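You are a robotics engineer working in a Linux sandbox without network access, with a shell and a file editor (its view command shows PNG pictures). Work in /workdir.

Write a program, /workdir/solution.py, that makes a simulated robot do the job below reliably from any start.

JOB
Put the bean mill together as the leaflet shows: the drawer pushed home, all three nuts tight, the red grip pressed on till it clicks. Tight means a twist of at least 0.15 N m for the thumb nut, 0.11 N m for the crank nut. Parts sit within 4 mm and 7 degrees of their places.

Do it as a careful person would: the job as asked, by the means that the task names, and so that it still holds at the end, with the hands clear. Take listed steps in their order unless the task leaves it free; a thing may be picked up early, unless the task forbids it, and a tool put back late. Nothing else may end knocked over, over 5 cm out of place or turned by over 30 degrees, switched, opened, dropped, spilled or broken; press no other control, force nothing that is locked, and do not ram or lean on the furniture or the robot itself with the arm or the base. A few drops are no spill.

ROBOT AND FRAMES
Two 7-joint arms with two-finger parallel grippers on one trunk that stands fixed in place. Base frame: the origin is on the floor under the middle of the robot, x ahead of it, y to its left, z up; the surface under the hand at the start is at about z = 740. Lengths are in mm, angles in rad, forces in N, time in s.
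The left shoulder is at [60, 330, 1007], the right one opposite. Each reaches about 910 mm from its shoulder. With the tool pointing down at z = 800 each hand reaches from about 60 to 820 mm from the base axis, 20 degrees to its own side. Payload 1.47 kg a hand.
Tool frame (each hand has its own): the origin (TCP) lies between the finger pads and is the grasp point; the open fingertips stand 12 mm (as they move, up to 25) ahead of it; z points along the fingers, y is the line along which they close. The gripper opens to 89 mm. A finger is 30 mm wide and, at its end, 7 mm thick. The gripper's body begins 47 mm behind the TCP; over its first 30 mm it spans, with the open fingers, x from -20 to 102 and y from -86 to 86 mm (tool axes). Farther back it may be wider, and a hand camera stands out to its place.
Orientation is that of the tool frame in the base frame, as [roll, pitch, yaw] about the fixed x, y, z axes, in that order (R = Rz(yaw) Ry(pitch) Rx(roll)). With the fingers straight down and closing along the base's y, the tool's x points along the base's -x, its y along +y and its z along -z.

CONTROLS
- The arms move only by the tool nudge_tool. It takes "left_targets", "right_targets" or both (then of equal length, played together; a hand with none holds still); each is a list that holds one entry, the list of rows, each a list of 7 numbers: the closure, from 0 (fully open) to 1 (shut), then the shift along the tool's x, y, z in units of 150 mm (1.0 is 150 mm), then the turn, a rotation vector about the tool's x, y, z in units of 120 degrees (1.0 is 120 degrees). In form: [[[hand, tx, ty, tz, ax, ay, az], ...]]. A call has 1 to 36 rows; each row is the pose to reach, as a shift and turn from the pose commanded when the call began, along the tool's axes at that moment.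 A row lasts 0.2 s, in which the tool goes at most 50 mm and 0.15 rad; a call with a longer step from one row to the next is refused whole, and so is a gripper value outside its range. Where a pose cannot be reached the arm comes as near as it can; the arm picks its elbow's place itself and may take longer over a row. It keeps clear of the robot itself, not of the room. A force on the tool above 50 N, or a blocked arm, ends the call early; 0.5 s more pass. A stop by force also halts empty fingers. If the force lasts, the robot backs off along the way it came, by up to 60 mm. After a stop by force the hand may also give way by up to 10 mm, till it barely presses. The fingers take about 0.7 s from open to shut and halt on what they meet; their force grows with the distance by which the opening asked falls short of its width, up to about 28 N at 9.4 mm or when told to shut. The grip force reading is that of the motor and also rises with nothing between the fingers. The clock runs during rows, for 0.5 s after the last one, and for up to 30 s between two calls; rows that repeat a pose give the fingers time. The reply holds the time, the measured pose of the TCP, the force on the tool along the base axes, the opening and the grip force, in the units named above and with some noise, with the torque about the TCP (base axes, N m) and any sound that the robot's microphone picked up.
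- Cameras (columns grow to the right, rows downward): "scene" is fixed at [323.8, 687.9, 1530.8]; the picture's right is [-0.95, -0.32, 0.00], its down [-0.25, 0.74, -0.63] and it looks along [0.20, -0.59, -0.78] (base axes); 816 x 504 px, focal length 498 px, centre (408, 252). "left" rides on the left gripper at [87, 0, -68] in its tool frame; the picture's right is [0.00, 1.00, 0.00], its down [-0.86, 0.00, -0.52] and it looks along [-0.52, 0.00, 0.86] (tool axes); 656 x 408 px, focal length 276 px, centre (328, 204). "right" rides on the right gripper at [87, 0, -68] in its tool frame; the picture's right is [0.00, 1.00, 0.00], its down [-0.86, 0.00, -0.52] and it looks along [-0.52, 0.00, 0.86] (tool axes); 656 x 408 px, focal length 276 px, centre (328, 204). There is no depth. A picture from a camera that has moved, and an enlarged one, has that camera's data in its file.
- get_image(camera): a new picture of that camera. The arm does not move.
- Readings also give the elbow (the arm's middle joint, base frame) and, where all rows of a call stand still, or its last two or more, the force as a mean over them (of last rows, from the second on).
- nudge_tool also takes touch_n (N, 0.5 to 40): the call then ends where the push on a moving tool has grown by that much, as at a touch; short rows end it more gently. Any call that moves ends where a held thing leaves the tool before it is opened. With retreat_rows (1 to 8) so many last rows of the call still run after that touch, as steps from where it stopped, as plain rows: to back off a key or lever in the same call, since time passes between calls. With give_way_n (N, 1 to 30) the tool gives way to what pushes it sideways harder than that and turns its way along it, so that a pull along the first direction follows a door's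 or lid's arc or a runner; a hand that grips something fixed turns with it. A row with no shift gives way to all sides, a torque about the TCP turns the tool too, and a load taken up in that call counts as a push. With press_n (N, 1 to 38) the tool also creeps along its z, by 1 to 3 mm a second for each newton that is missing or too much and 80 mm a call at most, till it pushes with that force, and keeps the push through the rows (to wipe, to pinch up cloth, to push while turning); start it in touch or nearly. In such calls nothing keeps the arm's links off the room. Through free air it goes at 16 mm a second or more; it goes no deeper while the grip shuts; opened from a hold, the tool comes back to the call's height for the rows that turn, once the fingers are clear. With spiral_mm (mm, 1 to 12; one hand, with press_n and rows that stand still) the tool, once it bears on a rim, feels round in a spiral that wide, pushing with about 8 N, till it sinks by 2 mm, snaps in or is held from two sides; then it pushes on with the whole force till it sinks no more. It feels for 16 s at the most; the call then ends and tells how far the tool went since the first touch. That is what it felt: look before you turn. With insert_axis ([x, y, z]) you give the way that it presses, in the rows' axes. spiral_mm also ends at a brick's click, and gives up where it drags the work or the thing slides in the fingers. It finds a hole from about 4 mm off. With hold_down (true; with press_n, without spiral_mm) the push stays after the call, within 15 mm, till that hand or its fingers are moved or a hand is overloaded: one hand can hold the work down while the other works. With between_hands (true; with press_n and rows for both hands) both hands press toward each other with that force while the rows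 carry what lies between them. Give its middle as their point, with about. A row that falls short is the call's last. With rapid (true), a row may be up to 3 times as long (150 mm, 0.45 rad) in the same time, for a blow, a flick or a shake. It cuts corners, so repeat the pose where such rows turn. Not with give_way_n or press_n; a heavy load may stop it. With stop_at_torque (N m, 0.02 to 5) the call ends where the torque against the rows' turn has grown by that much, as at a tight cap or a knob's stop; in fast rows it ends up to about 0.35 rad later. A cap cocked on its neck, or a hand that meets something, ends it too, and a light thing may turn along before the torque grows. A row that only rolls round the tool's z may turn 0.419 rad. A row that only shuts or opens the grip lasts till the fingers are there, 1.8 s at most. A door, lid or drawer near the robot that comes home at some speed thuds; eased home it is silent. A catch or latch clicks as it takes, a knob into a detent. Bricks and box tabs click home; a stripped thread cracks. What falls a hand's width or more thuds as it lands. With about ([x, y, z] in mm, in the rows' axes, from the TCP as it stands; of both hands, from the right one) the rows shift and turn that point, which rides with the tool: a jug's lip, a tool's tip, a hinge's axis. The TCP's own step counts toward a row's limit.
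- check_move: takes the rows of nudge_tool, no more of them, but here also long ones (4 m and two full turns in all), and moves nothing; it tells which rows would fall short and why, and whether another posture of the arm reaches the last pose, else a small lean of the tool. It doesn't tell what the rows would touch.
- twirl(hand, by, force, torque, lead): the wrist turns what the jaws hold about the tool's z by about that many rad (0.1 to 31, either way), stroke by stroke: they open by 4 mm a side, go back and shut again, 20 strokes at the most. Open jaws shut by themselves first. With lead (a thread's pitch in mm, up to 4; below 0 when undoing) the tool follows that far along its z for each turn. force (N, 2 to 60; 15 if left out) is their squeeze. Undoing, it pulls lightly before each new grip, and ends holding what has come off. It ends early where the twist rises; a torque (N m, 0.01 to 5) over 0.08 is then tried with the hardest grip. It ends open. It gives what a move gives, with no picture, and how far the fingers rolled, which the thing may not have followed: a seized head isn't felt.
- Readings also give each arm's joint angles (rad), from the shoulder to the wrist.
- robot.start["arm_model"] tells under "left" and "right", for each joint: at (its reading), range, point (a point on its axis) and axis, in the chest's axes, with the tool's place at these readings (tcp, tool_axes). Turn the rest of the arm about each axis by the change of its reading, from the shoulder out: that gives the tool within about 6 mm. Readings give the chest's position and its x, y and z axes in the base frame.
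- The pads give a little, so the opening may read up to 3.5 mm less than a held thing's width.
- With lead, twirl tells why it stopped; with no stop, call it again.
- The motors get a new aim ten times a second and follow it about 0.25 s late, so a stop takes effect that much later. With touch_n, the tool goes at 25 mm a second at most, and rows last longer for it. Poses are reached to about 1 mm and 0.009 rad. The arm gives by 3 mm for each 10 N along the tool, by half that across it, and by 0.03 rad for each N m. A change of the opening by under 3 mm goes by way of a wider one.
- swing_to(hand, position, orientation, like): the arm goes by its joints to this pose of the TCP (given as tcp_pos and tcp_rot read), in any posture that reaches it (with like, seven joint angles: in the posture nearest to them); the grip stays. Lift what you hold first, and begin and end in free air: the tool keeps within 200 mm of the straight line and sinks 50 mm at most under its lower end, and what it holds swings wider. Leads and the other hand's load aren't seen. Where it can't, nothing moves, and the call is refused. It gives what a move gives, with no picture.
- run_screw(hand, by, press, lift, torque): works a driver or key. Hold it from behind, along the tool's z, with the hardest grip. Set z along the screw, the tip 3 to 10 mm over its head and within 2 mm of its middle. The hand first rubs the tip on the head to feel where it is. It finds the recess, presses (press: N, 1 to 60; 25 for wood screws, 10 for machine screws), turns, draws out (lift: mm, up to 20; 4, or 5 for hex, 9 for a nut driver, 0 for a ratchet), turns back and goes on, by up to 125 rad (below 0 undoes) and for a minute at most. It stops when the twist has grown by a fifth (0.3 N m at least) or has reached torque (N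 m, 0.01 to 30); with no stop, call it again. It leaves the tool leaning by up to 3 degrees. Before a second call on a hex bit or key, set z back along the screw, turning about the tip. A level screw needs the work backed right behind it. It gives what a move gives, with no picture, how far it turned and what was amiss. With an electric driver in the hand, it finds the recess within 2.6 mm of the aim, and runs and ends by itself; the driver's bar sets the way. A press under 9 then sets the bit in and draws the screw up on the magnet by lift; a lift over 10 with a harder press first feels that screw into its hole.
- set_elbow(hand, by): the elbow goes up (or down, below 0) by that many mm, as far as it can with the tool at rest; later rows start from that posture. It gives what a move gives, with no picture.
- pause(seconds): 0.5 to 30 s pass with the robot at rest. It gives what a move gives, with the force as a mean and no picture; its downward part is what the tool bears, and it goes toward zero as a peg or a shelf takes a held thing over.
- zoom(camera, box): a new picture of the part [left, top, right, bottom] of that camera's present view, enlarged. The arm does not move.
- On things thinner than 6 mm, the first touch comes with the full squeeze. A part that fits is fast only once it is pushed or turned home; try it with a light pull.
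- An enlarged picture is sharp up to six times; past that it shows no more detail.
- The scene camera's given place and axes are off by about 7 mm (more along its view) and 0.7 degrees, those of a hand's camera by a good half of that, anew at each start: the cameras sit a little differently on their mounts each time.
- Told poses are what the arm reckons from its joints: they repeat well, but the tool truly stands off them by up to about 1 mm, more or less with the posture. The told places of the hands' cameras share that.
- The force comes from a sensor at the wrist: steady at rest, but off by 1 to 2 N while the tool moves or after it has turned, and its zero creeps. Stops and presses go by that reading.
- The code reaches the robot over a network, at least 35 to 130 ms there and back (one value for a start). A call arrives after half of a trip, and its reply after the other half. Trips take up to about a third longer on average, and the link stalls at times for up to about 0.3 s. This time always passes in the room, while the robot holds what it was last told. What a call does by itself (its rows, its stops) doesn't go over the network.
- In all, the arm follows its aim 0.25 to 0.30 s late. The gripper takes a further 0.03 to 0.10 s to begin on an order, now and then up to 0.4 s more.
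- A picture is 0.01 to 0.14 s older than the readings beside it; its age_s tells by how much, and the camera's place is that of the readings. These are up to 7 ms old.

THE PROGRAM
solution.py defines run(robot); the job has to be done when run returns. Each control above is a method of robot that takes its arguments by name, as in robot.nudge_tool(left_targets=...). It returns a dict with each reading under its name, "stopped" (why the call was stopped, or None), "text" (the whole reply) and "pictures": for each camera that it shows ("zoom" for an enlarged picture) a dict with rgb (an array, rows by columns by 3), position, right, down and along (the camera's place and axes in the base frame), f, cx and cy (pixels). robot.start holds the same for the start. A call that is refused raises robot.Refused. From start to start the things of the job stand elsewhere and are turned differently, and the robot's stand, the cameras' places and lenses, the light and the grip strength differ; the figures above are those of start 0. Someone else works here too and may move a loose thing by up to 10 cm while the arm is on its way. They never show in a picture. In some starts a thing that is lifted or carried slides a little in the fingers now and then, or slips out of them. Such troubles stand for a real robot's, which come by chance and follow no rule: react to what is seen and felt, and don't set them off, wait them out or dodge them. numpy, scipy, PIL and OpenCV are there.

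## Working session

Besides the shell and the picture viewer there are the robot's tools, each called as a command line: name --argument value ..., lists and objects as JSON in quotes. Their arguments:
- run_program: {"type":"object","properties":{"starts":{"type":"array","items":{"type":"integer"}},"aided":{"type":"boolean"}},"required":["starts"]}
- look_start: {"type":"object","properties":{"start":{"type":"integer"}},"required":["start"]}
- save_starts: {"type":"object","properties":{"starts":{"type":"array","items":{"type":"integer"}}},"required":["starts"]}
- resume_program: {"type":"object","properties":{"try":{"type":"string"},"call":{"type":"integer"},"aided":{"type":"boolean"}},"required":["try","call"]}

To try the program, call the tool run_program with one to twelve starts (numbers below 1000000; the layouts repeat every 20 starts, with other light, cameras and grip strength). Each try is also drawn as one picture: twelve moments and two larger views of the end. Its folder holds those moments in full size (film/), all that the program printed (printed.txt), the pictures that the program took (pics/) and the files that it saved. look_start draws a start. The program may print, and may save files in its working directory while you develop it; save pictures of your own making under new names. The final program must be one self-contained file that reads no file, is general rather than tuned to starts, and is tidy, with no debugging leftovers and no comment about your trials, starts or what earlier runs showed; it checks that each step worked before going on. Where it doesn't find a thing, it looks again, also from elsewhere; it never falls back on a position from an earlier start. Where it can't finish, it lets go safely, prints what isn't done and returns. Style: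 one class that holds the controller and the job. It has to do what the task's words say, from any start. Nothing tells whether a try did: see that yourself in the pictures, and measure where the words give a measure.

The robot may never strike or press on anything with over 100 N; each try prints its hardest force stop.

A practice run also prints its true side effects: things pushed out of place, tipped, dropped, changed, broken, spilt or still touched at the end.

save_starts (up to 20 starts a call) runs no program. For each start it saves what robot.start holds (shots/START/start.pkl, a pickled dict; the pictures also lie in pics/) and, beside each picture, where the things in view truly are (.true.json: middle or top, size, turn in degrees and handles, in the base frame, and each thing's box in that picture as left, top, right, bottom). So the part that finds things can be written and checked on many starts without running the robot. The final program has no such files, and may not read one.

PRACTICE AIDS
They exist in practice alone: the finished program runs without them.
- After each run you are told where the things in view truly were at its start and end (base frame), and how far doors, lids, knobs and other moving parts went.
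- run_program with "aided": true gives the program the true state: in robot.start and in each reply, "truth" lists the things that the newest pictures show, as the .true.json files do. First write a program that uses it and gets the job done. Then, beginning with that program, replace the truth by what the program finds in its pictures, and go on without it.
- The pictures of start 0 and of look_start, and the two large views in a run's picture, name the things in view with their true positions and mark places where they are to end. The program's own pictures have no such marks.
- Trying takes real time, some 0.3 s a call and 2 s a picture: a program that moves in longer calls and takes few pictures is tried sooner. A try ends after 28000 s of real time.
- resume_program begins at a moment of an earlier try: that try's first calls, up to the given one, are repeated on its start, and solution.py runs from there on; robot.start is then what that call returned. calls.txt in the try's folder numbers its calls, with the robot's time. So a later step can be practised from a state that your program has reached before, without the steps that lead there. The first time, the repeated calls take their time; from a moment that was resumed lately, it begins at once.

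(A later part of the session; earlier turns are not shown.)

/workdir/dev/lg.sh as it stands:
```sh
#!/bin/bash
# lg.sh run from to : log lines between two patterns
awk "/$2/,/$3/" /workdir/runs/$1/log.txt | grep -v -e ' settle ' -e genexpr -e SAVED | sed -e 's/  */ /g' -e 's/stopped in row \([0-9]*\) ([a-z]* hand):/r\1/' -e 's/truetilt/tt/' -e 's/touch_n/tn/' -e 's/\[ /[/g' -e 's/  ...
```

```bash
cd /workdir && grep -h heard runs/01[78]_*/log.txt | sed -e 's/  */ /g' -e 's/J\[.*\] e//' | cut -c1-170; for s in 61 71; do dev/lg.sh 018_start$s 'STEP 20' 'assembled' | grep -e lower -e press_grip; done; grep -il -e snap -e click runs/01[1-4]*/*.txt; dev/lg.sh 018_start63 'STEP 20' 'did not get' 400 | tail -7; dev/lg.sh 018_start70 'STEP 3' 'front of' | tail -6
```

```text
 #379 t1143 lower r [537.7 43.1 953.2] w24.9 F[-0.4 -0.1 1.2] touch_n=4 stopped in row 18 (right hand): TOUCH heard: snap
 #444 t1258 lower r [451.5 1.6 953.2] w24.8 F[0. 0.2 1.3] touch_n=4 stopped in row 17 (right hand): TOUCH heard: snap
 #145 t269 travel l [383.6 141.5 979.5] w0.0 F[-0.3 0.1 -0.2] 1295 stopped in row 12 (left hand): the held thing left the tool heard: thud
 #424 t1192 lower r [553.9 -28.9 952.3] w24.8 F[0. 0.1 1. ] touch_n=4 stopped in row 18 (right hand): TOUCH heard: snap
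 #432 t1211 press_grip r [576.9 -31.9 942.5] w24.5 F[-0.3 -0.3 1. ] touch_n=5 stopped in row 7 (right hand): TOUCH heard: pop
 #433 t1212 open_to r [576.7 -31.9 942.1] w34.0 F[-0.1 0. 0. ] heard: snap
 #379 t1143 lower r [537.7 43.1 953.2] w24.9 F[-0.4 -0.1 1.2] tn=4 r18 TOUCH heard: snap
 #380 t1145 press_grip r [558.3 43. 953.9] w24.9 F[-0.9 0.5 0.2] 
 #381 t1147 press_grip r [560. 42.7 952.2] w24.9 F[-0.6 -1.4 10.2] press_n=10 
 #382 t1150 press_grip r [561.4 42.8 950.7] w24.9 F[0.5 -2.1 15.] press_n=16 
 #383 t1153 press_grip r [562.6 43.3 941.1] w24.4 F[-1. -3.7 21.7] press_n=22 
 #384 t1156 press_grip r [563. 43.3 940.9] w24.4 F[-1.2 -4.4 27.6] press_n=28 
 #385 t1158 press_grip r [558.1 42.7 942.1] w24.4 F[0.3 2.1 0.7] press_n=1 
 #386 t1161 press_grip r [558.3 43.4 943.2] w24.4 F[-0.3 0.6 -1.] tn=3 r9 TOUCH 
 #387 t1163 press_grip r [558.7 43. 941.7] w24.4 F[-0.5 0.9 0.8] tn=5 r7 TOUCH 
 #424 t1192 lower r [553.9 -28.9 952.3] w24.8 F[0. 0.1 1.] tn=4 r18 TOUCH heard: snap
 #425 t1194 press_grip r [575.7 -31.3 952.8] w24.8 F[-1.1 1.7 0.2] 
 #426 t1196 press_grip r [577.9 -31.6 952.1] w24.8 F[-0.6 0.5 9.6] press_n=10 
 #427 t1199 press_grip r [578.9 -31.6 949.3] w24.8 F[-0.4 0.5 14.] press_n=16 
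 #428 t1202 press_grip r [580.3 -31.4 941.6] w24.5 F[-1.3 -0.6 21.4] press_n=22 
 #429 t1204 press_grip r [581.3 -31.4 941.2] w24.5 F[-2.8 -2.8 29.] press_n=28 
 #430 t1207 press_grip r [576.4 -31.5 942.6] w24.5 F[1.5 2. 1.1] press_n=1 
 #431 t1209 press_grip r [576.5 -31.7 942.9] w24.5 F[0.1 0.7 0.2] tn=3 r7 TOUCH 
 #432 t1211 press_grip r [576.9 -31.9 942.5] w24.5 F[-0.3 -0.3 1.] tn=5 r7 TOUCH heard: pop
 #420 t1141 take_hold r [432.4 -241.4 804.3] w39.2 F[0.1 0.3 -0.2] 
 #421 t1143 take_hold r [432.8 -242.2 777.2] w39.2 F[-0.1 0.2 -0.3] tn=6 
 #422 t1144 open_to r [432.8 -242.2 777.3] w24.3 F[0. 0. 0.1] 
 fit grip in pick_up pics [142] ok 0.50 moved [0.1 -0.1 0.] [-0. 0. -0.] -> [433. -242.3 740.] yaw 0.0 lean 0.0 ERR [-0. -0.3 -0.] yaw -0 tt 0
 #424 t1146 pick_up r [432.5 -241.9 807.7] w24.3 F[0. -0.2 -0.6] 
 #425 t1149 travel r [488.6 -23.4 994.] w24.3 F[0. -0.1 -0.1] J[0.4 1. 0.7 0.6 2.6 -1.7 -3.] e1144 
!! Trouble: the right hand did not get where it was sent.
 #47 t96 pick_up l [387. 288.9 804.3] w55.9 F[-0.3 -0.1 -0.5] 
 #48 t102 travel l [394.6 103.9 849.7] w55.9 F[-0.2 0.2 -1.2] J[0.2 -0. 0.4 2.5 0. 0.7 0.6] e1302 
 fit stand in measure_stand pics [25] ok 0.62 moved [-0.3 0.9 0.] [0. 0. 0.2] -> [514.8 104.6 740.] yaw -90.0 lean 0.0 ERR [-0.2 -0.4 0.] yaw 0 tt 0
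 fit drawer in put_in_drawer pics [26] same 0.40 moved [-0.2 0. 0.1] [-0. 0. 0.] -> [419. 103.7 815.7] yaw -90.0 lean 0.2 ERR [-19.5 -0.3 -0.8] yaw -180 tt 0
 #51 t105 put_in_drawer l [393.7 106.1 828.1] w55.9 F[-0.2 0. -0.8] tn=5 r7 TOUCH 
!! Trouble: something lies in front of the slot.
```

```bash
cd /workdir && wc -l src/* && cat src/a_geom.py src/b_parts.py
```

```text
  231 src/a_geom.py
  216 src/b_parts.py
  237 src/c_vision.py
   47 src/d_arm.py
  208 src/e_ctl.py
  119 src/f_find.py
  187 src/g_handle.py
  377 src/h_job.py
    4 src/z_run.py
 1626 total
"""Assembles the bean mill with two arms.

Lengths are in mm and angles in rad. A pose is a 4 x 4 matrix. The parts are found, measured and
checked by fitting the edges of their shapes to pictures from the hand cameras.
"""
from types import SimpleNamespace

import cv2
import numpy as np
from scipy.ndimage import maximum_filter1d
from scipy.spatial import ConvexHull, cKDTree
from scipy.spatial.transform import Rotation

PI = np.pi
HANDS = ("left", "right")


# ---------------------------------------------------------------------------------------- poses

def at(x=0.0, y=0.0, z=0.0, yaw=0.0):
    """Upright pose at a place."""
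    c, s = np.cos(yaw), np.sin(yaw)
    return np.array([[c, -s, 0, x], [s, c, 0, y], [0, 0, 1, z], [0, 0, 0, 1]], float)


def turn(x=0.0, y=0.0, z=0.0):
    """Pure turn by a rotation vector."""
    pose = np.eye(4)
    pose[:3, :3] = Rotation.from_rotvec([x, y, z]).as_matrix()
    return pose


def inverse(pose):
    return np.linalg.inv(pose)


def carry(pose, points):
    """Points given in a pose's frame, in the frame above it."""
    return np.asarray(points, float) @ pose[:3, :3].T + pose[:3, 3]


def raised(pose, height):
    return at(z=height) @ pose


def nudged(pose, shift, spin=(0, 0, 0)):
    """Pose shifted and turned about its own origin, along the axes of the frame above it."""
    moved = turn(*spin) @ pose
    moved[:3, 3] = pose[:3, 3] + shift
    return moved


def difference(start, end):
    """Shift and rotation vector that lead from one pose to another."""
    return end[:3, 3] - start[:3, 3], Rotation.from_matrix(end[:3, :3] @ start[:3, :3].T).as_rotvec()


def yaw_of(pose):
    return np.arctan2(pose[1, 0], pose[0, 0])


def lean_of(pose):
    return np.arccos(np.clip(pose[2, 2], -1, 1))


def upright(pose):
    return at(*pose[:3, 3], yaw_of(pose))


def wrapped(angle, period=2 * PI):
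    return (angle + period / 2) % period - period / 2


def length(vectors):
    return np.linalg.norm(vectors, axis=-1)


def unit(vectors):
    return vectors / (length(vectors)[..., None] + 1e-12)


DOWN = turn(y=PI)


# --------------------------------------------------------------------------------------- shapes

def box(x0, x1, y0, y1, z0, z1, pose=np.eye(4)):
    return SimpleNamespace(profile=None, pose=pose, low=np.minimum([x0, y0, z0], [x1, y1, z1]),
                           high=np.maximum([x0, y0, z0], [x1, y1, z1]))


def lathe(outside, inside=(), pose=np.eye(4), outlined=True):
    """Solid of revolution. Both profiles list (radius, height) from the bottom up."""
    inside = list(inside) or [(0, outside[0][1]), (0, outside[-1][1])]
    profile = np.array(list(outside) + inside[::-1] + [outside[0]], float)
    return SimpleNamespace(profile=profile, pose=pose, outside=np.array(outside if outlined else [], float))


def arc(radius, z, x=0.0, start=0.0, end=2 * PI, rise=0.0):
    share = np.linspace(0, 1, 181)
    angle = start + share * (end - start)
    return np.c_[x + radius * np.cos(angle), radius * np.sin(angle), z + rise * share]


def rectangle(x0, x1, y0, y1, z, corner=0.5):
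    """The four sides of a level rectangle, without its corners."""
    return ([[(x0 + corner, y, z), (x1 - corner, y, z)] for y in (y0, y1)]
            + [[(x, y0 + corner, z), (x, y1 - corner, z)] for x in (x0, x1)])


def square(side, z):
    return rectangle(-side / 2, side / 2, -side / 2, side / 2, z)


def uprights(x0, x1, y0, y1, z0, z1):
    return [[(x, y, z0), (x, y, z1)] for x in (x0, x1) for y in (y0, y1)]


def along_curves(curves, step):
    """Evenly spaced points on polylines, with their tangents."""
    points, tangents = [np.empty((0, 3))], [np.empty((0, 3))]
    for curve in curves:
        curve = np.asarray(curve, float)
        run = np.r_[0, np.cumsum(length(np.diff(curve, axis=0)))]
        count = max(1, round(run[-1] / step))
        spots = (np.arange(count) + 0.5) * run[-1] / count
        piece = np.searchsorted(run, spots) - 1
        tangents.append(unit(curve[piece + 1] - curve[piece]))
        points.append(curve[piece] + tangents[-1] * (spots - run[piece])[:, None])
    return np.vstack(points), np.vstack(tangents)


def surface(solid, step):
    """Points spread over the surface of a solid."""
    if solid.profile is None:
        ticks = [np.linspace(a, b, int((b - a) / step) + 2) for a, b in zip(solid.low, solid.high)]
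        grid = np.stack(np.meshgrid(*ticks), -1).reshape(-1, 3)
        return carry(solid.pose, grid[((grid == solid.low) | (grid == solid.high)).any(1)])
    rings = []
    for a, b in zip(solid.profile, solid.profile[1:]):
        for radius, z in np.linspace(a, b, int(length(b - a) / step) + 1, endpoint=False):
            angle = np.linspace(0, 2 * PI, int(2 * PI * radius / step) + 3, endpoint=False)
            rings.append(np.c_[radius * np.cos(angle), radius * np.sin(angle), np.full(len(angle), z)])
    return carry(solid.pose, np.vstack(rings))


def shape(solids, edges, step, marks=(), colour=None, symmetry=0.0):
    """A thing's solids and sharp edges. Marks are edges that count threefold.

    The symmetry is the least turn about z that leaves the thing as it is, 0 for a round one.
    """
    plain, marked = along_curves(edges, step), along_curves(marks, step / 3)
    cloud = np.vstack([surface(solid, max(step, 4.0)) for solid in solids])
    middle = (cloud.min(0) + cloud.max(0)) / 2
    return SimpleNamespace(solids=solids, step=step, colour=colour, symmetry=symmetry, cloud=cloud,
                           points=np.vstack([plain[0], marked[0]]), tangents=np.vstack([plain[1], marked[1]]),
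                           middle=middle, radius=length(cloud - middle).max(), height=cloud[:, 2].max())


def outline(solid, eye):
    """The lines on a solid of revolution that form its outline as seen from a point."""
    x, y, z = carry(inverse(solid.pose), eye)
    lines = []
    for (r0, z0), (r1, z1) in zip(solid.outside, solid.outside[1:]):
        if z1 - z0 > 2:
            cosine = (r0 + (z - z0) * (r1 - r0) / (z1 - z0)) / (np.hypot(x, y) + 1e-9)
            for side in (-1, 1) if abs(cosine) < 0.95 else ():
                angle = np.arctan2(y, x) + side * np.arccos(cosine)
                lines.append(carry(solid.pose @ at(yaw=angle), [(r0, 0, z0), (r1, 0, z1)]))
    return lines


def hides(solid, points, eye, slack=0.7):
    """Which points a solid hides from the eye."""
    local = inverse(solid.pose)
    points, eye = carry(local, points), carry(local, eye)
    far, rays = length(eye - points), unit(eye - points) + 1e-9
    if solid.profile is None:
        a, b = (solid.low + 0.05 - points) / rays, (solid.high - 0.05 - points) / rays
        return np.maximum(np.minimum(a, b).max(1), slack) < np.minimum(np.maximum(a, b).min(1), far)
    hidden = np.zeros(len(points), bool)
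    for (r0, z0), (r1, z1) in zip(solid.profile, solid.profile[1:]):
        if z0 == z1:
            run = (z0 - points[:, 2]) / rays[:, 2]
            radius = length(points[:, :2] + run[:, None] * rays[:, :2])
            hidden |= (run > slack) & (run < far) & ((radius - r0) * (radius - r1) < 0)
        elif r0 or r1:
            slope = (r1 - r0) / (z1 - z0)
            radius, growth = r0 + slope * (points[:, 2] - z0), slope * rays[:, 2]
            a = (rays[:, :2] ** 2).sum(1) - growth ** 2
            b = (points[:, :2] * rays[:, :2]).sum(1) - radius * growth
            root = b * b - a * ((points[:, :2] ** 2).sum(1) - radius ** 2)
            for sign in (-1, 1):
                run = (sign * np.sqrt(np.abs(root)) - b) / a
                z = points[:, 2] + run * rays[:, 2]
                hidden |= (root > 0) & (run > slack) & (run < far) & ((z - z0) * (z - z1) < 0)
    return hidden


def body(form, pose):
    return SimpleNamespace(shape=form, pose=pose)


def points_of(thing):
    return carry(thing.pose, thing.shape.cloud)


def in_sight(points, eye, bodies):
    """Which points none of the bodies hides from the eye."""
    seen = np.ones(len(points), bool)
    rays = unit(points - eye)
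    for other in bodies:
        near = seen & (length(np.cross(carry(other.pose, other.shape.middle) - eye, rays)) < other.shape.radius + 1)
        if near.any():
            local = inverse(other.pose)
            spots, origin = carry(local, points[near]), carry(local, eye)
            seen[near] = ~np.any([hides(solid, spots, origin) for solid in other.shape.solids], axis=0)
    return seen


def visible_edges(form, pose, eye, others=()):
    """Edge points and tangents of a shape, in its own frame, that can be seen from the eye."""
    local_eye = carry(inverse(pose), eye)
    rims = [line for solid in form.solids if solid.profile is not None for line in outline(solid, local_eye)]
    rim_points, rim_tangents = along_curves(rims, form.step)
    points, tangents = np.vstack([form.points, rim_points]), np.vstack([form.tangents, rim_tangents])
    seen = length(np.cross(tangents, unit(local_eye - points))) > 0.3
    seen &= in_sight(carry(pose, points), eye, [body(form, pose), *others])
    return points[seen], tangents[seen]


# ------------------------------------------------------------------------------------ the parts

POST = 68.0
CRANK_ARM = 78.0
KNOB = at(0, -43, 16.5) @ turn(x=PI / 2)
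BOARD = at(0, -96, 2) @ turn(x=0.96)

# Brightness, redness and yellowness against the table, as logarithms.
TINTS = {"green": (-0.5, -0.23, 0.05), "cream": (-0.1, 0.05, 0.12), "brass": (-0.1, 0.15, 0.45), "dark": (-0.5, 0, 0),
         "steel": (0, 0.02, 0.04), "red": (-0.55, 0.6, 0.35), "wood": (-0.35, 0.26, 0.44)}


def nut_shape(radius, height, colour):
    body = lathe([(9, 0), (9, 4.7), (radius, 4.7), (radius, height - 1), (radius - 0.5, height)],
                 [(3.3, 0), (3.3, height - 0.6), (5.8, height)])
    return shape([body], [arc(radius - 0.5, height), arc(radius, 4.7), arc(9, 0), arc(5.8, height)], 1.5,
                 [arc(3.3, height - 0.6)], colour)


SHAPES = {
    "leaflet": shape(
        [box(-210, 210, 0, 321, -3, 0, BOARD), box(-207, 207, -35, 96, 0, 80), box(-207, 207, 25, 96, 0, 165)],
        [carry(BOARD, side) for side in rectangle(-210, 210, 0, 321, 0)], 12.0, (), None, 2 * PI),
    "stand": shape(
        [box(-84.7, 84.7, -74.7, 54.7, 0, 13.7), box(-80, -29, -45, 45, 14, 50), box(29, 80, -45, 45, 14, 50),
         box(-82, 82, -47, 47, 50, 61.3), lathe([(33, 62), (33, 70)], [(28.8, 62), (28.8, 70)], outlined=False)]
        + [lathe([(2.9, 62), (2.9, 165), (2.2, 166)], pose=at(x)) for x in (-POST, POST)],
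        rectangle(-82, 82, -47, 47, 61.3) + rectangle(-82, 82, -47, 47, 50) + [arc(19.7, 61.5), arc(12, 61.7)]
        + rectangle(-84.7, 84.7, -74.7, 54.7, 13.7) + rectangle(-84.7, 84.7, -74.7, 54.7, 0)
        + [arc(r, 70, 0, a - 1.25, a + 1.25) for r in (28.8, 33) for a in (0, PI)],
        4.0, [arc(7.3, 61.7), arc(2.2, 166, -POST), arc(2.2, 166, POST)], "green", 2 * PI),
    "block": shape(
        [box(-26, 74, -30, 30, 0, 23.7)],
        rectangle(-26, 74, -30, 30, 23.7) + rectangle(-26, 74, -30, 30, 0) + uprights(-26, 74, -30, 30, 0, 23.7),
        4.0, [arc(7.3, 23.7, 50)], "wood", 2 * PI),
    "drawer": shape(
        [box(-28, 28, -43, 43, 0, 2), box(-28, -25, -43, 43, 0, 31), box(25, 28, -43, 43, 0, 31),
         box(-28, 28, -43, -40, 0, 31), box(-28, 28, 40, 43, 0, 31),
         lathe([(4, 0), (4, 9), (8.6, 9), (8.6, 18.6)], pose=KNOB)],
        rectangle(-28, 28, -43, 43, 31, 4) + rectangle(-25, 25, -40, 40, 31, 3) + rectangle(-28, 28, -43, 43, 2, 4),
        3.0, [carry(KNOB, arc(8.6, z)) for z in (9, 18.6)], "cream", 2 * PI),
    "bush": shape(
        [lathe([(6, 0), (7, 1.2), (7, 12), (11, 12), (11, 21)], [(4.4, 0), (4.4, 20), (5.2, 21)])],
        [arc(11, 21), arc(11, 12), arc(7, 1.2)], 1.5, [arc(4.4, 20)], "brass"),
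    "ring burr": shape(
        [lathe([(27.9, 0), (27.9, 25), (27, 26)], [(19, 0), (22.4, 26)]),
         box(-6, 6, 27, 33, 0, 7.5), box(-6, 6, -33, -27, 0, 7.5)],
        [arc(27.9, 25), arc(22.4, 26), arc(27.9, 0)], 2.5,
        [[(-6, 28 * s, 7.5), (-6, 33 * s, 7.5), (6, 33 * s, 7.5), (6, 28 * s, 7.5)] for s in (-1, 1)], "dark", PI),
    "spindle": shape(
        [lathe([(4, 0), (4, 20)]), box(-5, 5, -5, 5, 20, 80.6), lathe([(4.9, 80.6), (4.9, 121.2)]),
         box(-3.5, 3.5, -3.5, 3.5, 121.2, 131.2), lathe([(2.9, 131.2), (2.9, 146), (2.2, 147)])],
        uprights(-5, 5, -5, 5, 20, 80.6) + uprights(-3.5, 3.5, -3.5, 3.5, 121.2, 131.2), 1.5,
        square(10, 80.6) + square(10, 20) + square(7, 131.2) + [arc(2.2, 147)], None, PI / 2),
    "cone burr": shape(
        [lathe([(16.7, 0), (11, 18), (11, 28)], [(5.25, 0), (5.25, 28)])],
        [arc(16.7, 0), arc(11, 28)], 1.8, square(10.5, 28), "dark", PI / 2),
    "auger": shape(
        [lathe([(10.4, 0), (10.4, 32)], [(5.25, 0), (5.25, 32)]), lathe([(18.5, 1), (18.5, 8)], outlined=False)],
        [arc(10.4, 31.7), arc(19, 20.5, 0, PI, -PI, -11.5)], 1.8, square(10.5, 32), "steel", PI / 2),
    "hopper": shape(
        [lathe([(32, 0), (32, 12), (47, 46), (47, 58)],
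               [(28.5, 0), (28.5, 6), (22.6, 6), (22.6, 8.5), (43.8, 47), (43.8, 58)])],
        [arc(47, 58), arc(43.8, 58), arc(32, 0), arc(22.6, 6.4)], 3.5, (), "cream"),
    "bridge": shape(
        [box(-80, 80, -11, 11, 0, 9.8), lathe([(10.8, 9.8), (10.8, 30)], [(5.3, 9.8), (5.3, 29), (6.3, 30)])],
        rectangle(-80, 80, -11, 11, 9.8) + rectangle(-80, 80, -11, 11, 0), 3.5,
        [arc(10.8, 30), arc(5.3, 29), arc(3.6, 9.8, -POST), arc(3.6, 9.8, POST)], "green", PI),
    "thumb nut": nut_shape(12.8, 15, "brass"),
    "crank": shape(
        [lathe([(11, 0), (11, 12)], [(3.7, 0), (3.7, 12)]), box(9, 84, -7, 7, 0, 5),
         lathe([(3.9, 5), (3.9, 23), (3.2, 24)], pose=at(CRANK_ARM))],
        [arc(11, 12), arc(11, 0), arc(7.9, 5, CRANK_ARM, -PI / 2, PI / 2), arc(3.2, 24, CRANK_ARM)]
        + [[(10, 7.1 * s, z), (CRANK_ARM, 7.9 * s, z)] for s in (-1, 1) for z in (0, 5)],
        2.0, square(7.4, 12), "steel", 2 * PI),
    "crank nut": nut_shape(11.3, 17, "steel"),
    "grip": shape(
        [lathe([(9, 0), (11.5, 14), (12.5, 24), (11.6, 30), (9, 34)])], [arc(9, 34), arc(9, 0)], 1.5, (), "red"),
}


# ---------------------------------------------------------------------------------- the gripper

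FULLY_OPEN = 88.9


def fingertip(opening):
    """How far the fingertips stand ahead of the TCP: the fingers swing on 55 mm links."""
    return np.sqrt(55 ** 2 - (opening / 2 - 8.985) ** 2) - 29.84


def finger_shape(opening):
    """Both fingers, with the edges that the hand's own camera sees against the background."""
    tip, face = fingertip(opening), opening / 2
    solids, edges = [], []
    for s in (-1, 1):
        solids += [box(-14, 16, s * face, s * (face + 2), tip - 38, tip - 1.6),
                   box(-16, 16, s * (face + 2), s * (face + 6), tip - 39, tip),
                   box(-8, 8, s * (face + 6), s * (face + 13), tip - 45, tip - 8)]
        edges += [[(-14, s * face, tip - 34), (-14, s * face, tip - 6)],
                  [(-10, s * face, tip - 1.6), (12, s * face, tip - 1.6)],
                  [(9, s * (face + 13), tip - 30), (9, s * (face + 13), tip - 14)],
                  [(17, s * (face + 6), tip - 12), (17, s * (face + 6), tip - 4)]]
    return shape(solids, edges, 0.7)


def hand_boxes(opening):
    """Boxes (x0, x1, y0, y1, z0, z1) round one half of a hand; the first two are the finger."""
    tip, face = fingertip(opening), opening / 2
    return np.array([
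        (-16, 16, face, face + 6, tip - 39, tip), (-8, 8, face + 6, face + 13, tip - 45, tip - 8),
        (-16, 16, face + 2, face + 17, -47, tip - 38), (-11, 11, face + 10, face + 32, -60, tip - 46),
        (-7, 7, face + 28, 53 + 0.42 * opening, -90, tip - 56), (-24, 29, -1, 53, -80, -47),
        (-38, 38, -1, 53, -290, -80), (72, 110, -1, 14, -102, -64), (30, 80, -1, 6, -130, -85),
        (-58, -30, -1, 20, -122, -79)], np.float32)


def hand_gap(pose, opening, cloud, finger_weight=3):
    """Least distance between a hand and a cloud of points, up to 40 mm; at the fingers it counts by a weight."""
    boxes = hand_boxes(opening)
    local = ((cloud - pose[:3, 3]) @ pose[:3, :3]).astype(np.float32)
    local[:, 1] = np.abs(local[:, 1])
    local = local[((local > (-98, -1, -330)) & (local < (150, 130, 65))).all(1), None]
    outside = np.maximum(np.maximum(boxes[:, 0::2] - local, local - boxes[:, 1::2]), 0)
    outside[:, :2] *= finger_weight
    return float(np.sqrt(np.einsum("ijk,ijk->ij", outside, outside).min(initial=1600)))


def hand_bottom(pose, opening):
    """The height of a hand's lowest point."""
    slopes = np.array([pose[2, 0], -abs(pose[2, 1]), pose[2, 2]])
    return pose[2, 3] + (hand_boxes(opening).reshape(-1, 3, 2) * slopes[:, None]).min(2).sum(1).min()


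# The room that a twirling hand takes up, from its fingertips.
SWEEP = surface(lathe([(36, 0), (42, 40), (72, 54), (72, 86), (112, 88), (112, 150), (70, 160), (70, 330)]), 8)


def hold(width, spot, yaws=np.arange(24) * PI / 12, sides=(0,)):
    """How a thing is gripped: its width there, the fingertips' spot, the hand's yaws and its offsets to the side."""
    return SimpleNamespace(width=width, spot=spot, yaws=yaws, sides=sides, opening=width + 14)


HOLDS = {
    "stand": hold(66, (0, 0, 63.5), np.array([-5, -1, 1, 5]) * PI / 6),
    "block": hold(60, (52, 0, 8), (0, PI)),
    "drawer": hold(56, (0, -24, 12), (-PI / 2, PI / 2)),
    "bush": hold(22, (0, 0, 13)),
    "ring burr": hold(55.5, (0, 0, 11)),
    "spindle": hold(9.6, (0, 0, 88), np.arange(8) * PI / 4),
    "cone burr": hold(22, (0, 0, 19)),
    "auger": hold(20.6, (0, 0, 23.5)),
    "hopper": hold(6, (0, 0, 47), sides=(-44.5, 44.5)),
    "bridge": hold(21.6, (0, 0, 16)),
    "thumb nut": hold(25, (0, 0, 4)),
    "crank": hold(14, (30, 0, 1.5), (0, PI)),
    "crank nut": hold(22, (0, 0, 5)),
    "grip": hold(24.8, (0, 0, 12)),
}

# Holds that are good enough to move a part out of a tight corner.
SPARE_HOLDS = {"drawer": [hold(56, (0, 15, 12), (-PI / 2, PI / 2)), hold(3.5, (0, 0, 18), (-PI / 2, PI / 2), (-26.5, 26.5))],
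               "crank": [hold(7.8, (CRANK_ARM, 0, 9))]}


def grasps(way, tilt):
    """Tool poses in a part's frame that grip it, tilted about the line along which the fingers close."""
    x, y, z = way.spot
    inset = np.clip(20 * tilt, -7, 7)
    z = max(z, 1.5 + (16 - abs(inset)) * abs(np.sin(tilt)))
    return np.array([at(x, y, z, yaw) @ at(y=side) @ DOWN @ turn(y=tilt) @ at(inset, 0, -fingertip(way.width))
                     for yaw in way.yaws for side in way.sides])


def seat(pose, entry, drop=0.0, on_spindle=np.inf, lever=None):
    """Where a part sits on the stand, and how it gets there.

    Heights count from the seat: at the entry the part first meets the mill, at the drop the
    fingers must let it slide, and above on_spindle it is threaded over the spindle, which may
    lean. A part with a lever is keyed: a turn moves the key as if it were that far out.
    """
    return SimpleNamespace(pose=pose, entry=entry, drop=drop, on_spindle=on_spindle, lever=lever)


SEATS = {
    "drawer": seat(at(0, -6.5, 15), 0),
    "bush": seat(at(z=50), 12),
    "ring burr": seat(at(z=62), 8, lever=30),
    "spindle": seat(at(z=51), 20),
    "cone burr": seat(at(z=71), 127, 39, -9, 14),
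    "auger": seat(at(z=99), 99, 7, -9, 14),
    "hopper": seat(at(z=82), 116, 0, 9),
    "bridge": seat(at(z=140), 58, 0, 28, 68),
    "thumb nut": seat(at(POST, 0, 156), 10),
    "crank": seat(at(z=172.2), 26, 0, -9, 14),
    "crank nut": seat(at(z=190), 8, 0, -9),
    "grip": seat(at(CRANK_ARM, 0, 177), 19),
}
THREAD = 6.2
LEEWAY = 43.0
BETWEEN_HANDS = (430, 0)
THUMB_NUT_TORQUE = 0.25
CRANK_NUT_TORQUE = 0.18

# Offsets (ahead, aside, twist) at which a part that catches is tried again.
FEELERS = ((0, 0, 0), (0, 0, 0), (1.2, 0, 0), (-1.2, 0, 0), (0, 0, 1), (0, 0, -1), (0, 1.2, 0), (0, -1.2, 0),
           (2.4, 0, 0), (-2.4, 0, 0), (0, 0, 2), (0, 0, -2), (3.6, 0, 0), (-3.6, 0, 0))

INVENTORY = ("leaflet", "stand", "hopper", "block", "spindle", "bridge", "drawer", "ring burr", "cone burr", "auger",
             "grip", "bush", "thumb nut", "thumb nut", "crank", "crank nut")

# The table is surveyed in lanes (hand, y) and rows (the camera's x, the hand's tilt, the stretch of x in view).
LANES = (("left", 290), ("left", 50), ("right", -190))
ROWS = ((420, 0.1, (190, 450)), (520, 0.45, (400, 660)), (640, 0.6, (620, 910)))
```

```bash
cd /workdir && cat src/c_vision.py src/d_arm.py
```

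```text
# ------------------------------------------------------------------------------------- pictures

def make_view(picture, correction=np.eye(4)):
    """A picture with its camera's pose, as brightness and two boosted colour channels."""
    camera = np.eye(4)
    axes = np.stack([picture["right"], picture["down"], picture["along"]], 1)
    camera[:3, :3], camera[:3, 3] = Rotation.from_matrix(axes).as_matrix(), picture["position"]
    logs = np.log(picture["rgb"].astype(np.float32) + 12)
    channels = logs @ np.array([[1 / 3, 1, 0.5], [1 / 3, -1, 0.5], [1 / 3, 0, -1]], np.float32)
    return SimpleNamespace(camera=camera @ correction, f=picture["f"], channels=channels, fields={}, covers=[],
                           centre=np.array([picture["cx"], picture["cy"]]) - 0.5,
                           size=np.array(channels.shape[1::-1]), free=np.ones(channels.shape[:2], np.uint8))


def project(view, points):
    local = (np.asarray(points, float) - view.camera[:3, 3]) @ view.camera[:3, :3]
    return view.centre + view.f * local[..., :2] / np.maximum(local[..., 2:], 1)


def on_level(view, pixels, z):
    """Where the rays through pixels meet a level plane."""
    flat = (np.asarray(pixels, float) - view.centre) / view.f
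    rays = np.concatenate([flat, np.ones_like(flat[..., :1])], -1) @ view.camera[:3, :3].T
    return view.camera[:3, 3] + rays * (z - view.camera[2, 3]) / np.minimum(rays[..., 2:], -1e-3)


def in_frame(view, pixels, border=2):
    return ((pixels >= border) & (pixels < view.size - 1 - border)).all(-1)


def pixels_per_mm(view, point):
    return view.f / max((point - view.camera[:3, 3]) @ view.camera[:3, 2], 30)


def sample(image, pixels):
    """Interpolated values of an image at a 2D array of pixels."""
    return cv2.remap(image, pixels.astype(np.float32), None, cv2.INTER_LINEAR)


def edge_field(view, blur=0.0):
    """Thin edges as vectors at twice the angle of their normal; all clear edges count about alike."""
    blur = round(2 * blur) / 2
    if 0 not in view.fields:
        smooth = np.dstack([cv2.GaussianBlur(view.channels[..., :1], (0, 0), 1.0),
                            cv2.GaussianBlur(view.channels[..., 1:], (0, 0), 1.5)])
        dx, dy = (cv2.Scharr(smooth, -1, i, 1 - i) / 32 for i in (1, 0))
        field = np.dstack([(dx * dx - dy * dy).sum(2), 2 * (dx * dy).sum(2)])
        power = length(field) + 1e-12
        floor = 12 * np.median(power) + 1e-5
        peak = cv2.dilate(power, np.ones((5, 5), np.uint8))
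        weight = (power / peak) ** 2 * peak / (peak + floor) * (0.6 + 0.4 * peak / (peak + 1e-3))
        view.fields[0] = (field * (weight / power)[..., None]).astype(np.float32)
    if blur not in view.fields:
        view.fields[blur] = cv2.GaussianBlur(view.fields[0], (0, 0), blur) * float(np.hypot(1, blur / 0.8))
    return view.fields[blur]


def projected_edges(view, pose, points, tangents):
    """Pixels of edge points, their normals, and those normals at twice their angle."""
    pixels = project(view, carry(pose, points))
    tx, ty = unit(project(view, carry(pose, points + 0.1 * tangents)) - pixels).T
    return pixels, np.c_[-ty, tx], np.c_[ty * ty - tx * tx, -2 * tx * ty]


def edge_profiles(view, pose, edges, offsets):
    """Strength of like-directed picture edges at offsets (pixels) across each edge point."""
    pixels, normals, doubled = projected_edges(view, pose, *edges)
    spots = pixels[:, None] + offsets[:, None] * normals[:, None]
    sideways = normals[:, None, ::-1] * (1.5, -1.5)
    field = sum(sample(edge_field(view), spots + k * sideways) for k in (-1, 0, 1)) / 3
    return np.maximum(2 * (field * doubled[:, None]).sum(2) - length(field), 0), pixels, normals


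def sighted(form, pose, views):
    """Each view that shows enough of a shape, with the edges that it shows."""
    result = []
    for view in views:
        others = [cover for cover in view.covers if cover.shape is not form]
        points, tangents = visible_edges(form, pose, view.camera[:3, 3], others)
        inside = in_frame(view, project(view, carry(pose, points)))
        if inside.sum() >= 8:
            result.append((view, (points[inside], tangents[inside])))
    return result


def agreement(form, pose, views, tolerance=0.45, doubt=5):
    """How well the pictures show a shape's edges at a pose, from 0 to 1."""
    strengths = [np.zeros(doubt)]
    for view, edges in sighted(form, pose, views):
        reach = max(1.0, tolerance * pixels_per_mm(view, carry(pose, form.middle)))
        strengths.append(edge_profiles(view, pose, edges, np.linspace(-reach, reach, 15))[0].max(1))
    return float(np.concatenate(strengths).mean())


def fit(form, guess, views, freedom, reach=2.0, axes=np.eye(3)):
    """Draws a shape's edges onto those in the pictures and returns its pose.

    The freedom is the expected error of the guess: three shifts along some axes and three turns about them.
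    """
    pose, freedom, moved = guess, np.kron(np.eye(2), axes) * freedom, np.zeros(6)
    for number, width in enumerate(np.geomspace(reach, 0.25, 9)):
        if number % 4 == 0:
            shown = sighted(form, pose, views)
        system, pull = np.eye(6), -moved
        for view, edges in shown:
            scale = pixels_per_mm(view, carry(pose, form.middle))
            spread = max(width * scale, 1.2)
            offsets = np.linspace(-2.5 * spread, 2.5 * spread, int(6 * spread) | 1)
            strength, pixels, normals = edge_profiles(view, pose, edges, offsets)
            odds = strength ** 2 * np.exp(-0.5 * (offsets / spread) ** 2)
            miss = odds @ offsets / (odds.sum(1) + 1e-9) / scale
            steps = [nudged(pose, step[:3], step[3:]) for step in freedom.T * 0.01]
            slopes = np.stack([((project(view, carry(step, edges[0])) - pixels) * normals).sum(1)
                               for step in steps], 1) / (0.01 * scale)
            weighted = slopes.T * odds.max(1) / (spread / scale + 0.3) ** 2
            system, pull = system + weighted @ slopes, pull + weighted @ miss
        change = np.linalg.solve(system, pull)
        moved = moved + change
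        pose = nudged(pose, *np.split(freedom @ change, 2))
    return pose


def search(form, poses, shifts, views, blur):
    """The best match among some poses, each tried at many shifts."""
    scores = np.zeros((len(poses), len(shifts)))
    for row, pose in enumerate(poses):
        middle = carry(pose, form.middle)
        for view, (points, tangents) in sighted(form, pose, views):
            skip = len(points) // max(160, 60000 // len(shifts)) + 1
            pixels, _, doubled = projected_edges(view, pose, points[::skip], tangents[::skip])
            slide = project(view, middle + shifts) - project(view, middle)
            field = edge_field(view, blur * pixels_per_mm(view, middle))
            values = sample(field, slide.astype(np.float32)[:, None] + pixels.astype(np.float32))
            scores[row] += skip * values.reshape(len(shifts), -1) @ doubled.astype(np.float32).ravel()
    row, column = np.unravel_index(scores.argmax(), scores.shape)
    return nudged(poses[row], shifts[column])


def in_fingers(form, guess, view, tool, swing):
    """Score and pose of a held shape that may have slid between the fingers, and swung by up to an angle."""
    ray = unit(carry(guess, form.middle) - view.camera[:3, 3])
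    pads, shifts = tool @ at(z=18), disc(1 + 22 * swing, 0.6)
    shifts = shifts[np.abs(shifts[:, 0]) < 1.5] @ view.camera[:3, :3].T
    freedom, found = (2, 0.3, 2, 0.005, 0.03, 0.01), []
    for depth in (0, -4, 4, 8) if swing else (0, -3, 3):
        angles = np.linspace(-swing, swing, 2 * int(swing * form.radius / 1.2) + 1)
        poses = [nudged(pads @ turn(y=angle) @ inverse(pads) @ guess, ray * depth) for angle in angles]
        pose = fit(form, search(form, poses, shifts, [view], 0.5), [view], freedom, 0.8, tool[:3, :3])
        shift, spin = difference(guess, pose)
        found.append((agreement(form, pose, [view], 0.3) - 0.004 * length(shift) - 0.1 * length(spin), pose))
    return max(found, key=lambda entry: entry[0])


def yaws(form, step):
    """Turns about z that move no point of a shape farther than the step from one to the next."""
    count = int(form.symmetry * length(form.points[:, :2] - form.middle[:2]).max() / step) + 1
    return np.arange(count) * form.symmetry / count


def scan(form, poses, spots, views, blur):
    """For each spot, the best score of a shape's upper edges there, and which of the poses gives it."""
    scores, weights = np.zeros((2, len(poses), len(spots)), np.float32)
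    crowns = [visible_edges(form, pose, np.array([0, 0, 400.0])) for pose in poses]
    for view in views:
        near = np.flatnonzero(in_frame(view, project(view, spots), -form.radius / 2))
        field = np.dstack([edge_field(view, 1.5 * blur) * view.free[..., None], view.free])
        for batch in np.array_split(near, len(near) // 4000 + 1) if len(near) else ():
            centres = ((spots[batch] - view.camera[:3, 3]) @ view.camera[:3, :3]).astype(np.float32)
            for row, (pose, crown) in enumerate(zip(poses, crowns)):
                points, tangents = (edge[np.linspace(0, len(edge) - 1, 40).astype(int)] for edge in crown)
                doubled = projected_edges(view, nudged(pose, spots[batch].mean(0)), points, tangents)[2]
                arms = (carry(pose, points) @ view.camera[:3, :3]).astype(np.float32)
                x, y, z = (centres[:, None, k] + arms[:, k] for k in range(3))
                u, v = (float(view.f) * w / z + float(c) for w, c in zip((x, y), view.centre))
                values = cv2.remap(field, u, v, cv2.INTER_NEAREST).reshape(len(batch), -1)
                scores[row, batch] += values @ np.c_[doubled, np.zeros(40)].astype(np.float32).ravel()
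                weights[row, batch] += values[:, 2::3].sum(1)
    scores /= weights + 30
    return scores.max(0), scores.argmax(0)


def off_colour(form, pose, views):
    """How far the colour at a pose is from the shape's own, in the view where it comes nearest."""
    if form.colour is None:
        return 0.0
    misses, ring = [0.4], arc(form.radius + 12, 0)[::4] + carry(pose, form.middle)
    for view in views:
        own, around = project(view, carry(pose, form.cloud[::len(form.cloud) // 150 + 1])), project(view, ring)
        if in_frame(view, own).mean() > 0.5 and in_frame(view, around).mean() > 0.15:
            own, around = (np.median(sample(view.channels, pixels[None, in_frame(view, pixels)])[0], axis=0)
                           for pixels in (own, around))
            misses.append(length((own - around - TINTS[form.colour]) * (0.3, 1, 1)))
    return min(misses)


def blank(form, pose, views):
    """Wipes the edges of a known thing out of some views, so that nothing else is taken for it."""
    for view in views:
        for solid in form.solids:
            hull = cv2.convexHull(project(view, carry(pose, surface(solid, 8))).astype(np.int32))
            cv2.fillConvexPoly(view.free, hull, 0)
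            cv2.polylines(view.free, [hull], True, 0, 9)
        view.fields = {0: edge_field(view) * view.free[..., None]}
        view.covers.append(body(form, pose))


def sightings(form, views, spots, blur, count=12):
    """Likely poses of a shape that stands on one of many spots: (score, pose), the best first."""
    slim = form.radius > 45
    poses = [at(yaw=angle) @ at(*-form.middle[:2]) for angle in yaws(form, 3.5 * blur if slim else 12)]
    scores, choices = scan(form, poses, spots, views, blur)
    found, top = [(0, np.eye(4))], scores.max()
    for _ in range(count):
        best = scores.argmax()
        if scores[best] < 0.4 * top:
            break
        scores[length(spots - spots[best]) < 8 + 3 * blur] = -1
        turns = np.linspace(-2, 2, 5) * blur / form.radius if slim else yaws(form, 4)
        guesses = [at(*spots[best], angle) @ poses[choices[best]] for angle in turns]
        if form.symmetry > PI:
            guesses += [guess @ at(*k * form.middle[:2], 0, PI) for guess in guesses for k in (0, 2)]
        near = [view for view in views if in_frame(view, project(view, carry(guesses[0], form.points))).mean() > 0.2]
        for group in filter(None, ([view for view in near if view.hand == hand] for hand in HANDS)):
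            pose = search(form, guesses, disc(3 * blur, blur / 2), group, blur / 2)
            pose = fit(form, pose, group, (3, 3, 0, 0, 0, 0.03 * bool(form.symmetry)), blur / 2)
            score = agreement(form, pose, group, blur / 2, len(form.points) // 6)
            found.append((score - max(off_colour(form, pose, near) - 0.08, 0), pose))
    return sorted(found, key=lambda entry: -entry[0])


def disc(radius, step):
    """Level shifts on a grid, out to a radius."""
    ticks = np.arange(-int(radius / step), int(radius / step) + 1) * step
    grid = np.stack(np.meshgrid(ticks, ticks, [0.0]), -1).reshape(-1, 3)
    return grid[length(grid) <= radius]


# ----------------------------------------------------------------------------------- kinematics

def make_arm(model, chest):
    tool = at(*model["tcp"])
    tool[:3, :3] = Rotation.from_matrix(np.transpose(model["tool_axes"])).as_matrix()
    return SimpleNamespace(rest=np.array(model["at"]), limits=np.array(model["range"]), tool=chest @ tool,
                           points=carry(chest, model["point"]), axes=unit(np.array(model["axis"]) @ chest[:3, :3].T))


def forward(arm, joints):
    """Tool poses and Jacobians for rows of joint angles."""
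    poses, axes, points = np.tile(np.eye(4), (len(joints), 1, 1)), [], []
    for axis, point, angles in zip(arm.axes, arm.points, (joints - arm.rest).T):
        axes.append(poses[:, :3, :3] @ axis)
        points.append(poses[:, :3, :3] @ point + poses[:, :3, 3])
        link = np.tile(np.eye(4), (len(joints), 1, 1))
        link[:, :3, :3] = Rotation.from_rotvec(angles[:, None] * axis).as_matrix()
        link[:, :3, 3] = point - link[:, :3, :3] @ point
        poses = poses @ link
    poses, axes, points = poses @ arm.tool, np.stack(axes, 1), np.stack(points, 1)
    return poses, np.concatenate([np.cross(axes, poses[:, None, :3, 3] - points), 200 * axes], 2).swapaxes(1, 2)


def postures(arm, poses):
    """Elbow-up joint angles for tool poses, and the slack (rad) of each: below 0 it is out of reach."""
    poses = np.asarray(poses)
    out = poses[:, :2, 3] - 200 * poses[:, :2, 2] - arm.points[0, :2]
    joints = np.tile([0, 0.2, 0, 1.9, 0, 1.0, 0], (len(poses), 1))
    joints[:, 0] = np.arctan2(out[:, 1], out[:, 0]) * arm.axes[0, 2]
    for _ in range(30):
        now, jacobians = forward(arm, joints)
        slide = poses[:, :3, 3] - now[:, :3, 3]
        error = np.c_[slide, 200 * np.cross(now[:, :3, 2], poses[:, :3, 2])]
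        tipping = np.eye(3) - now[:, :3, 2, None] * now[:, None, :3, 2]
        jacobians[:, 3:] = tipping @ jacobians[:, 3:]
        jacobians[:, :, 2] = 0
        flipped = jacobians.swapaxes(1, 2)
        step = np.linalg.solve(flipped @ jacobians + 200 * np.eye(7), flipped @ error[..., None])[..., 0]
        joints += step / np.maximum(1, np.abs(step).max(1, keepdims=True) / 0.4)
    roll = np.arctan2((poses[:, :3, 0] * now[:, :3, 1]).sum(1), (poses[:, :3, 0] * now[:, :3, 0]).sum(1))
    swivel = 0.9 * np.clip(joints[:, 1] - 0.15, -0.6, 0.25)
    joints[:, 6] = wrapped(joints[:, 6] + roll * np.sign(arm.axes[6] @ arm.tool[:3, 2]) + swivel)
    spare = np.minimum(joints - arm.limits[:, 0] - (0.2, 0.2, 0, 0.75, 0.2, 0.2, 0.45),
                       arm.limits[:, 1] - joints - (0.2, 0.2, 0, 0.15, 0.2, 0.2, 0.45))
    return joints, np.where(length(error) < 3, spare.min(1), -1.0)
```

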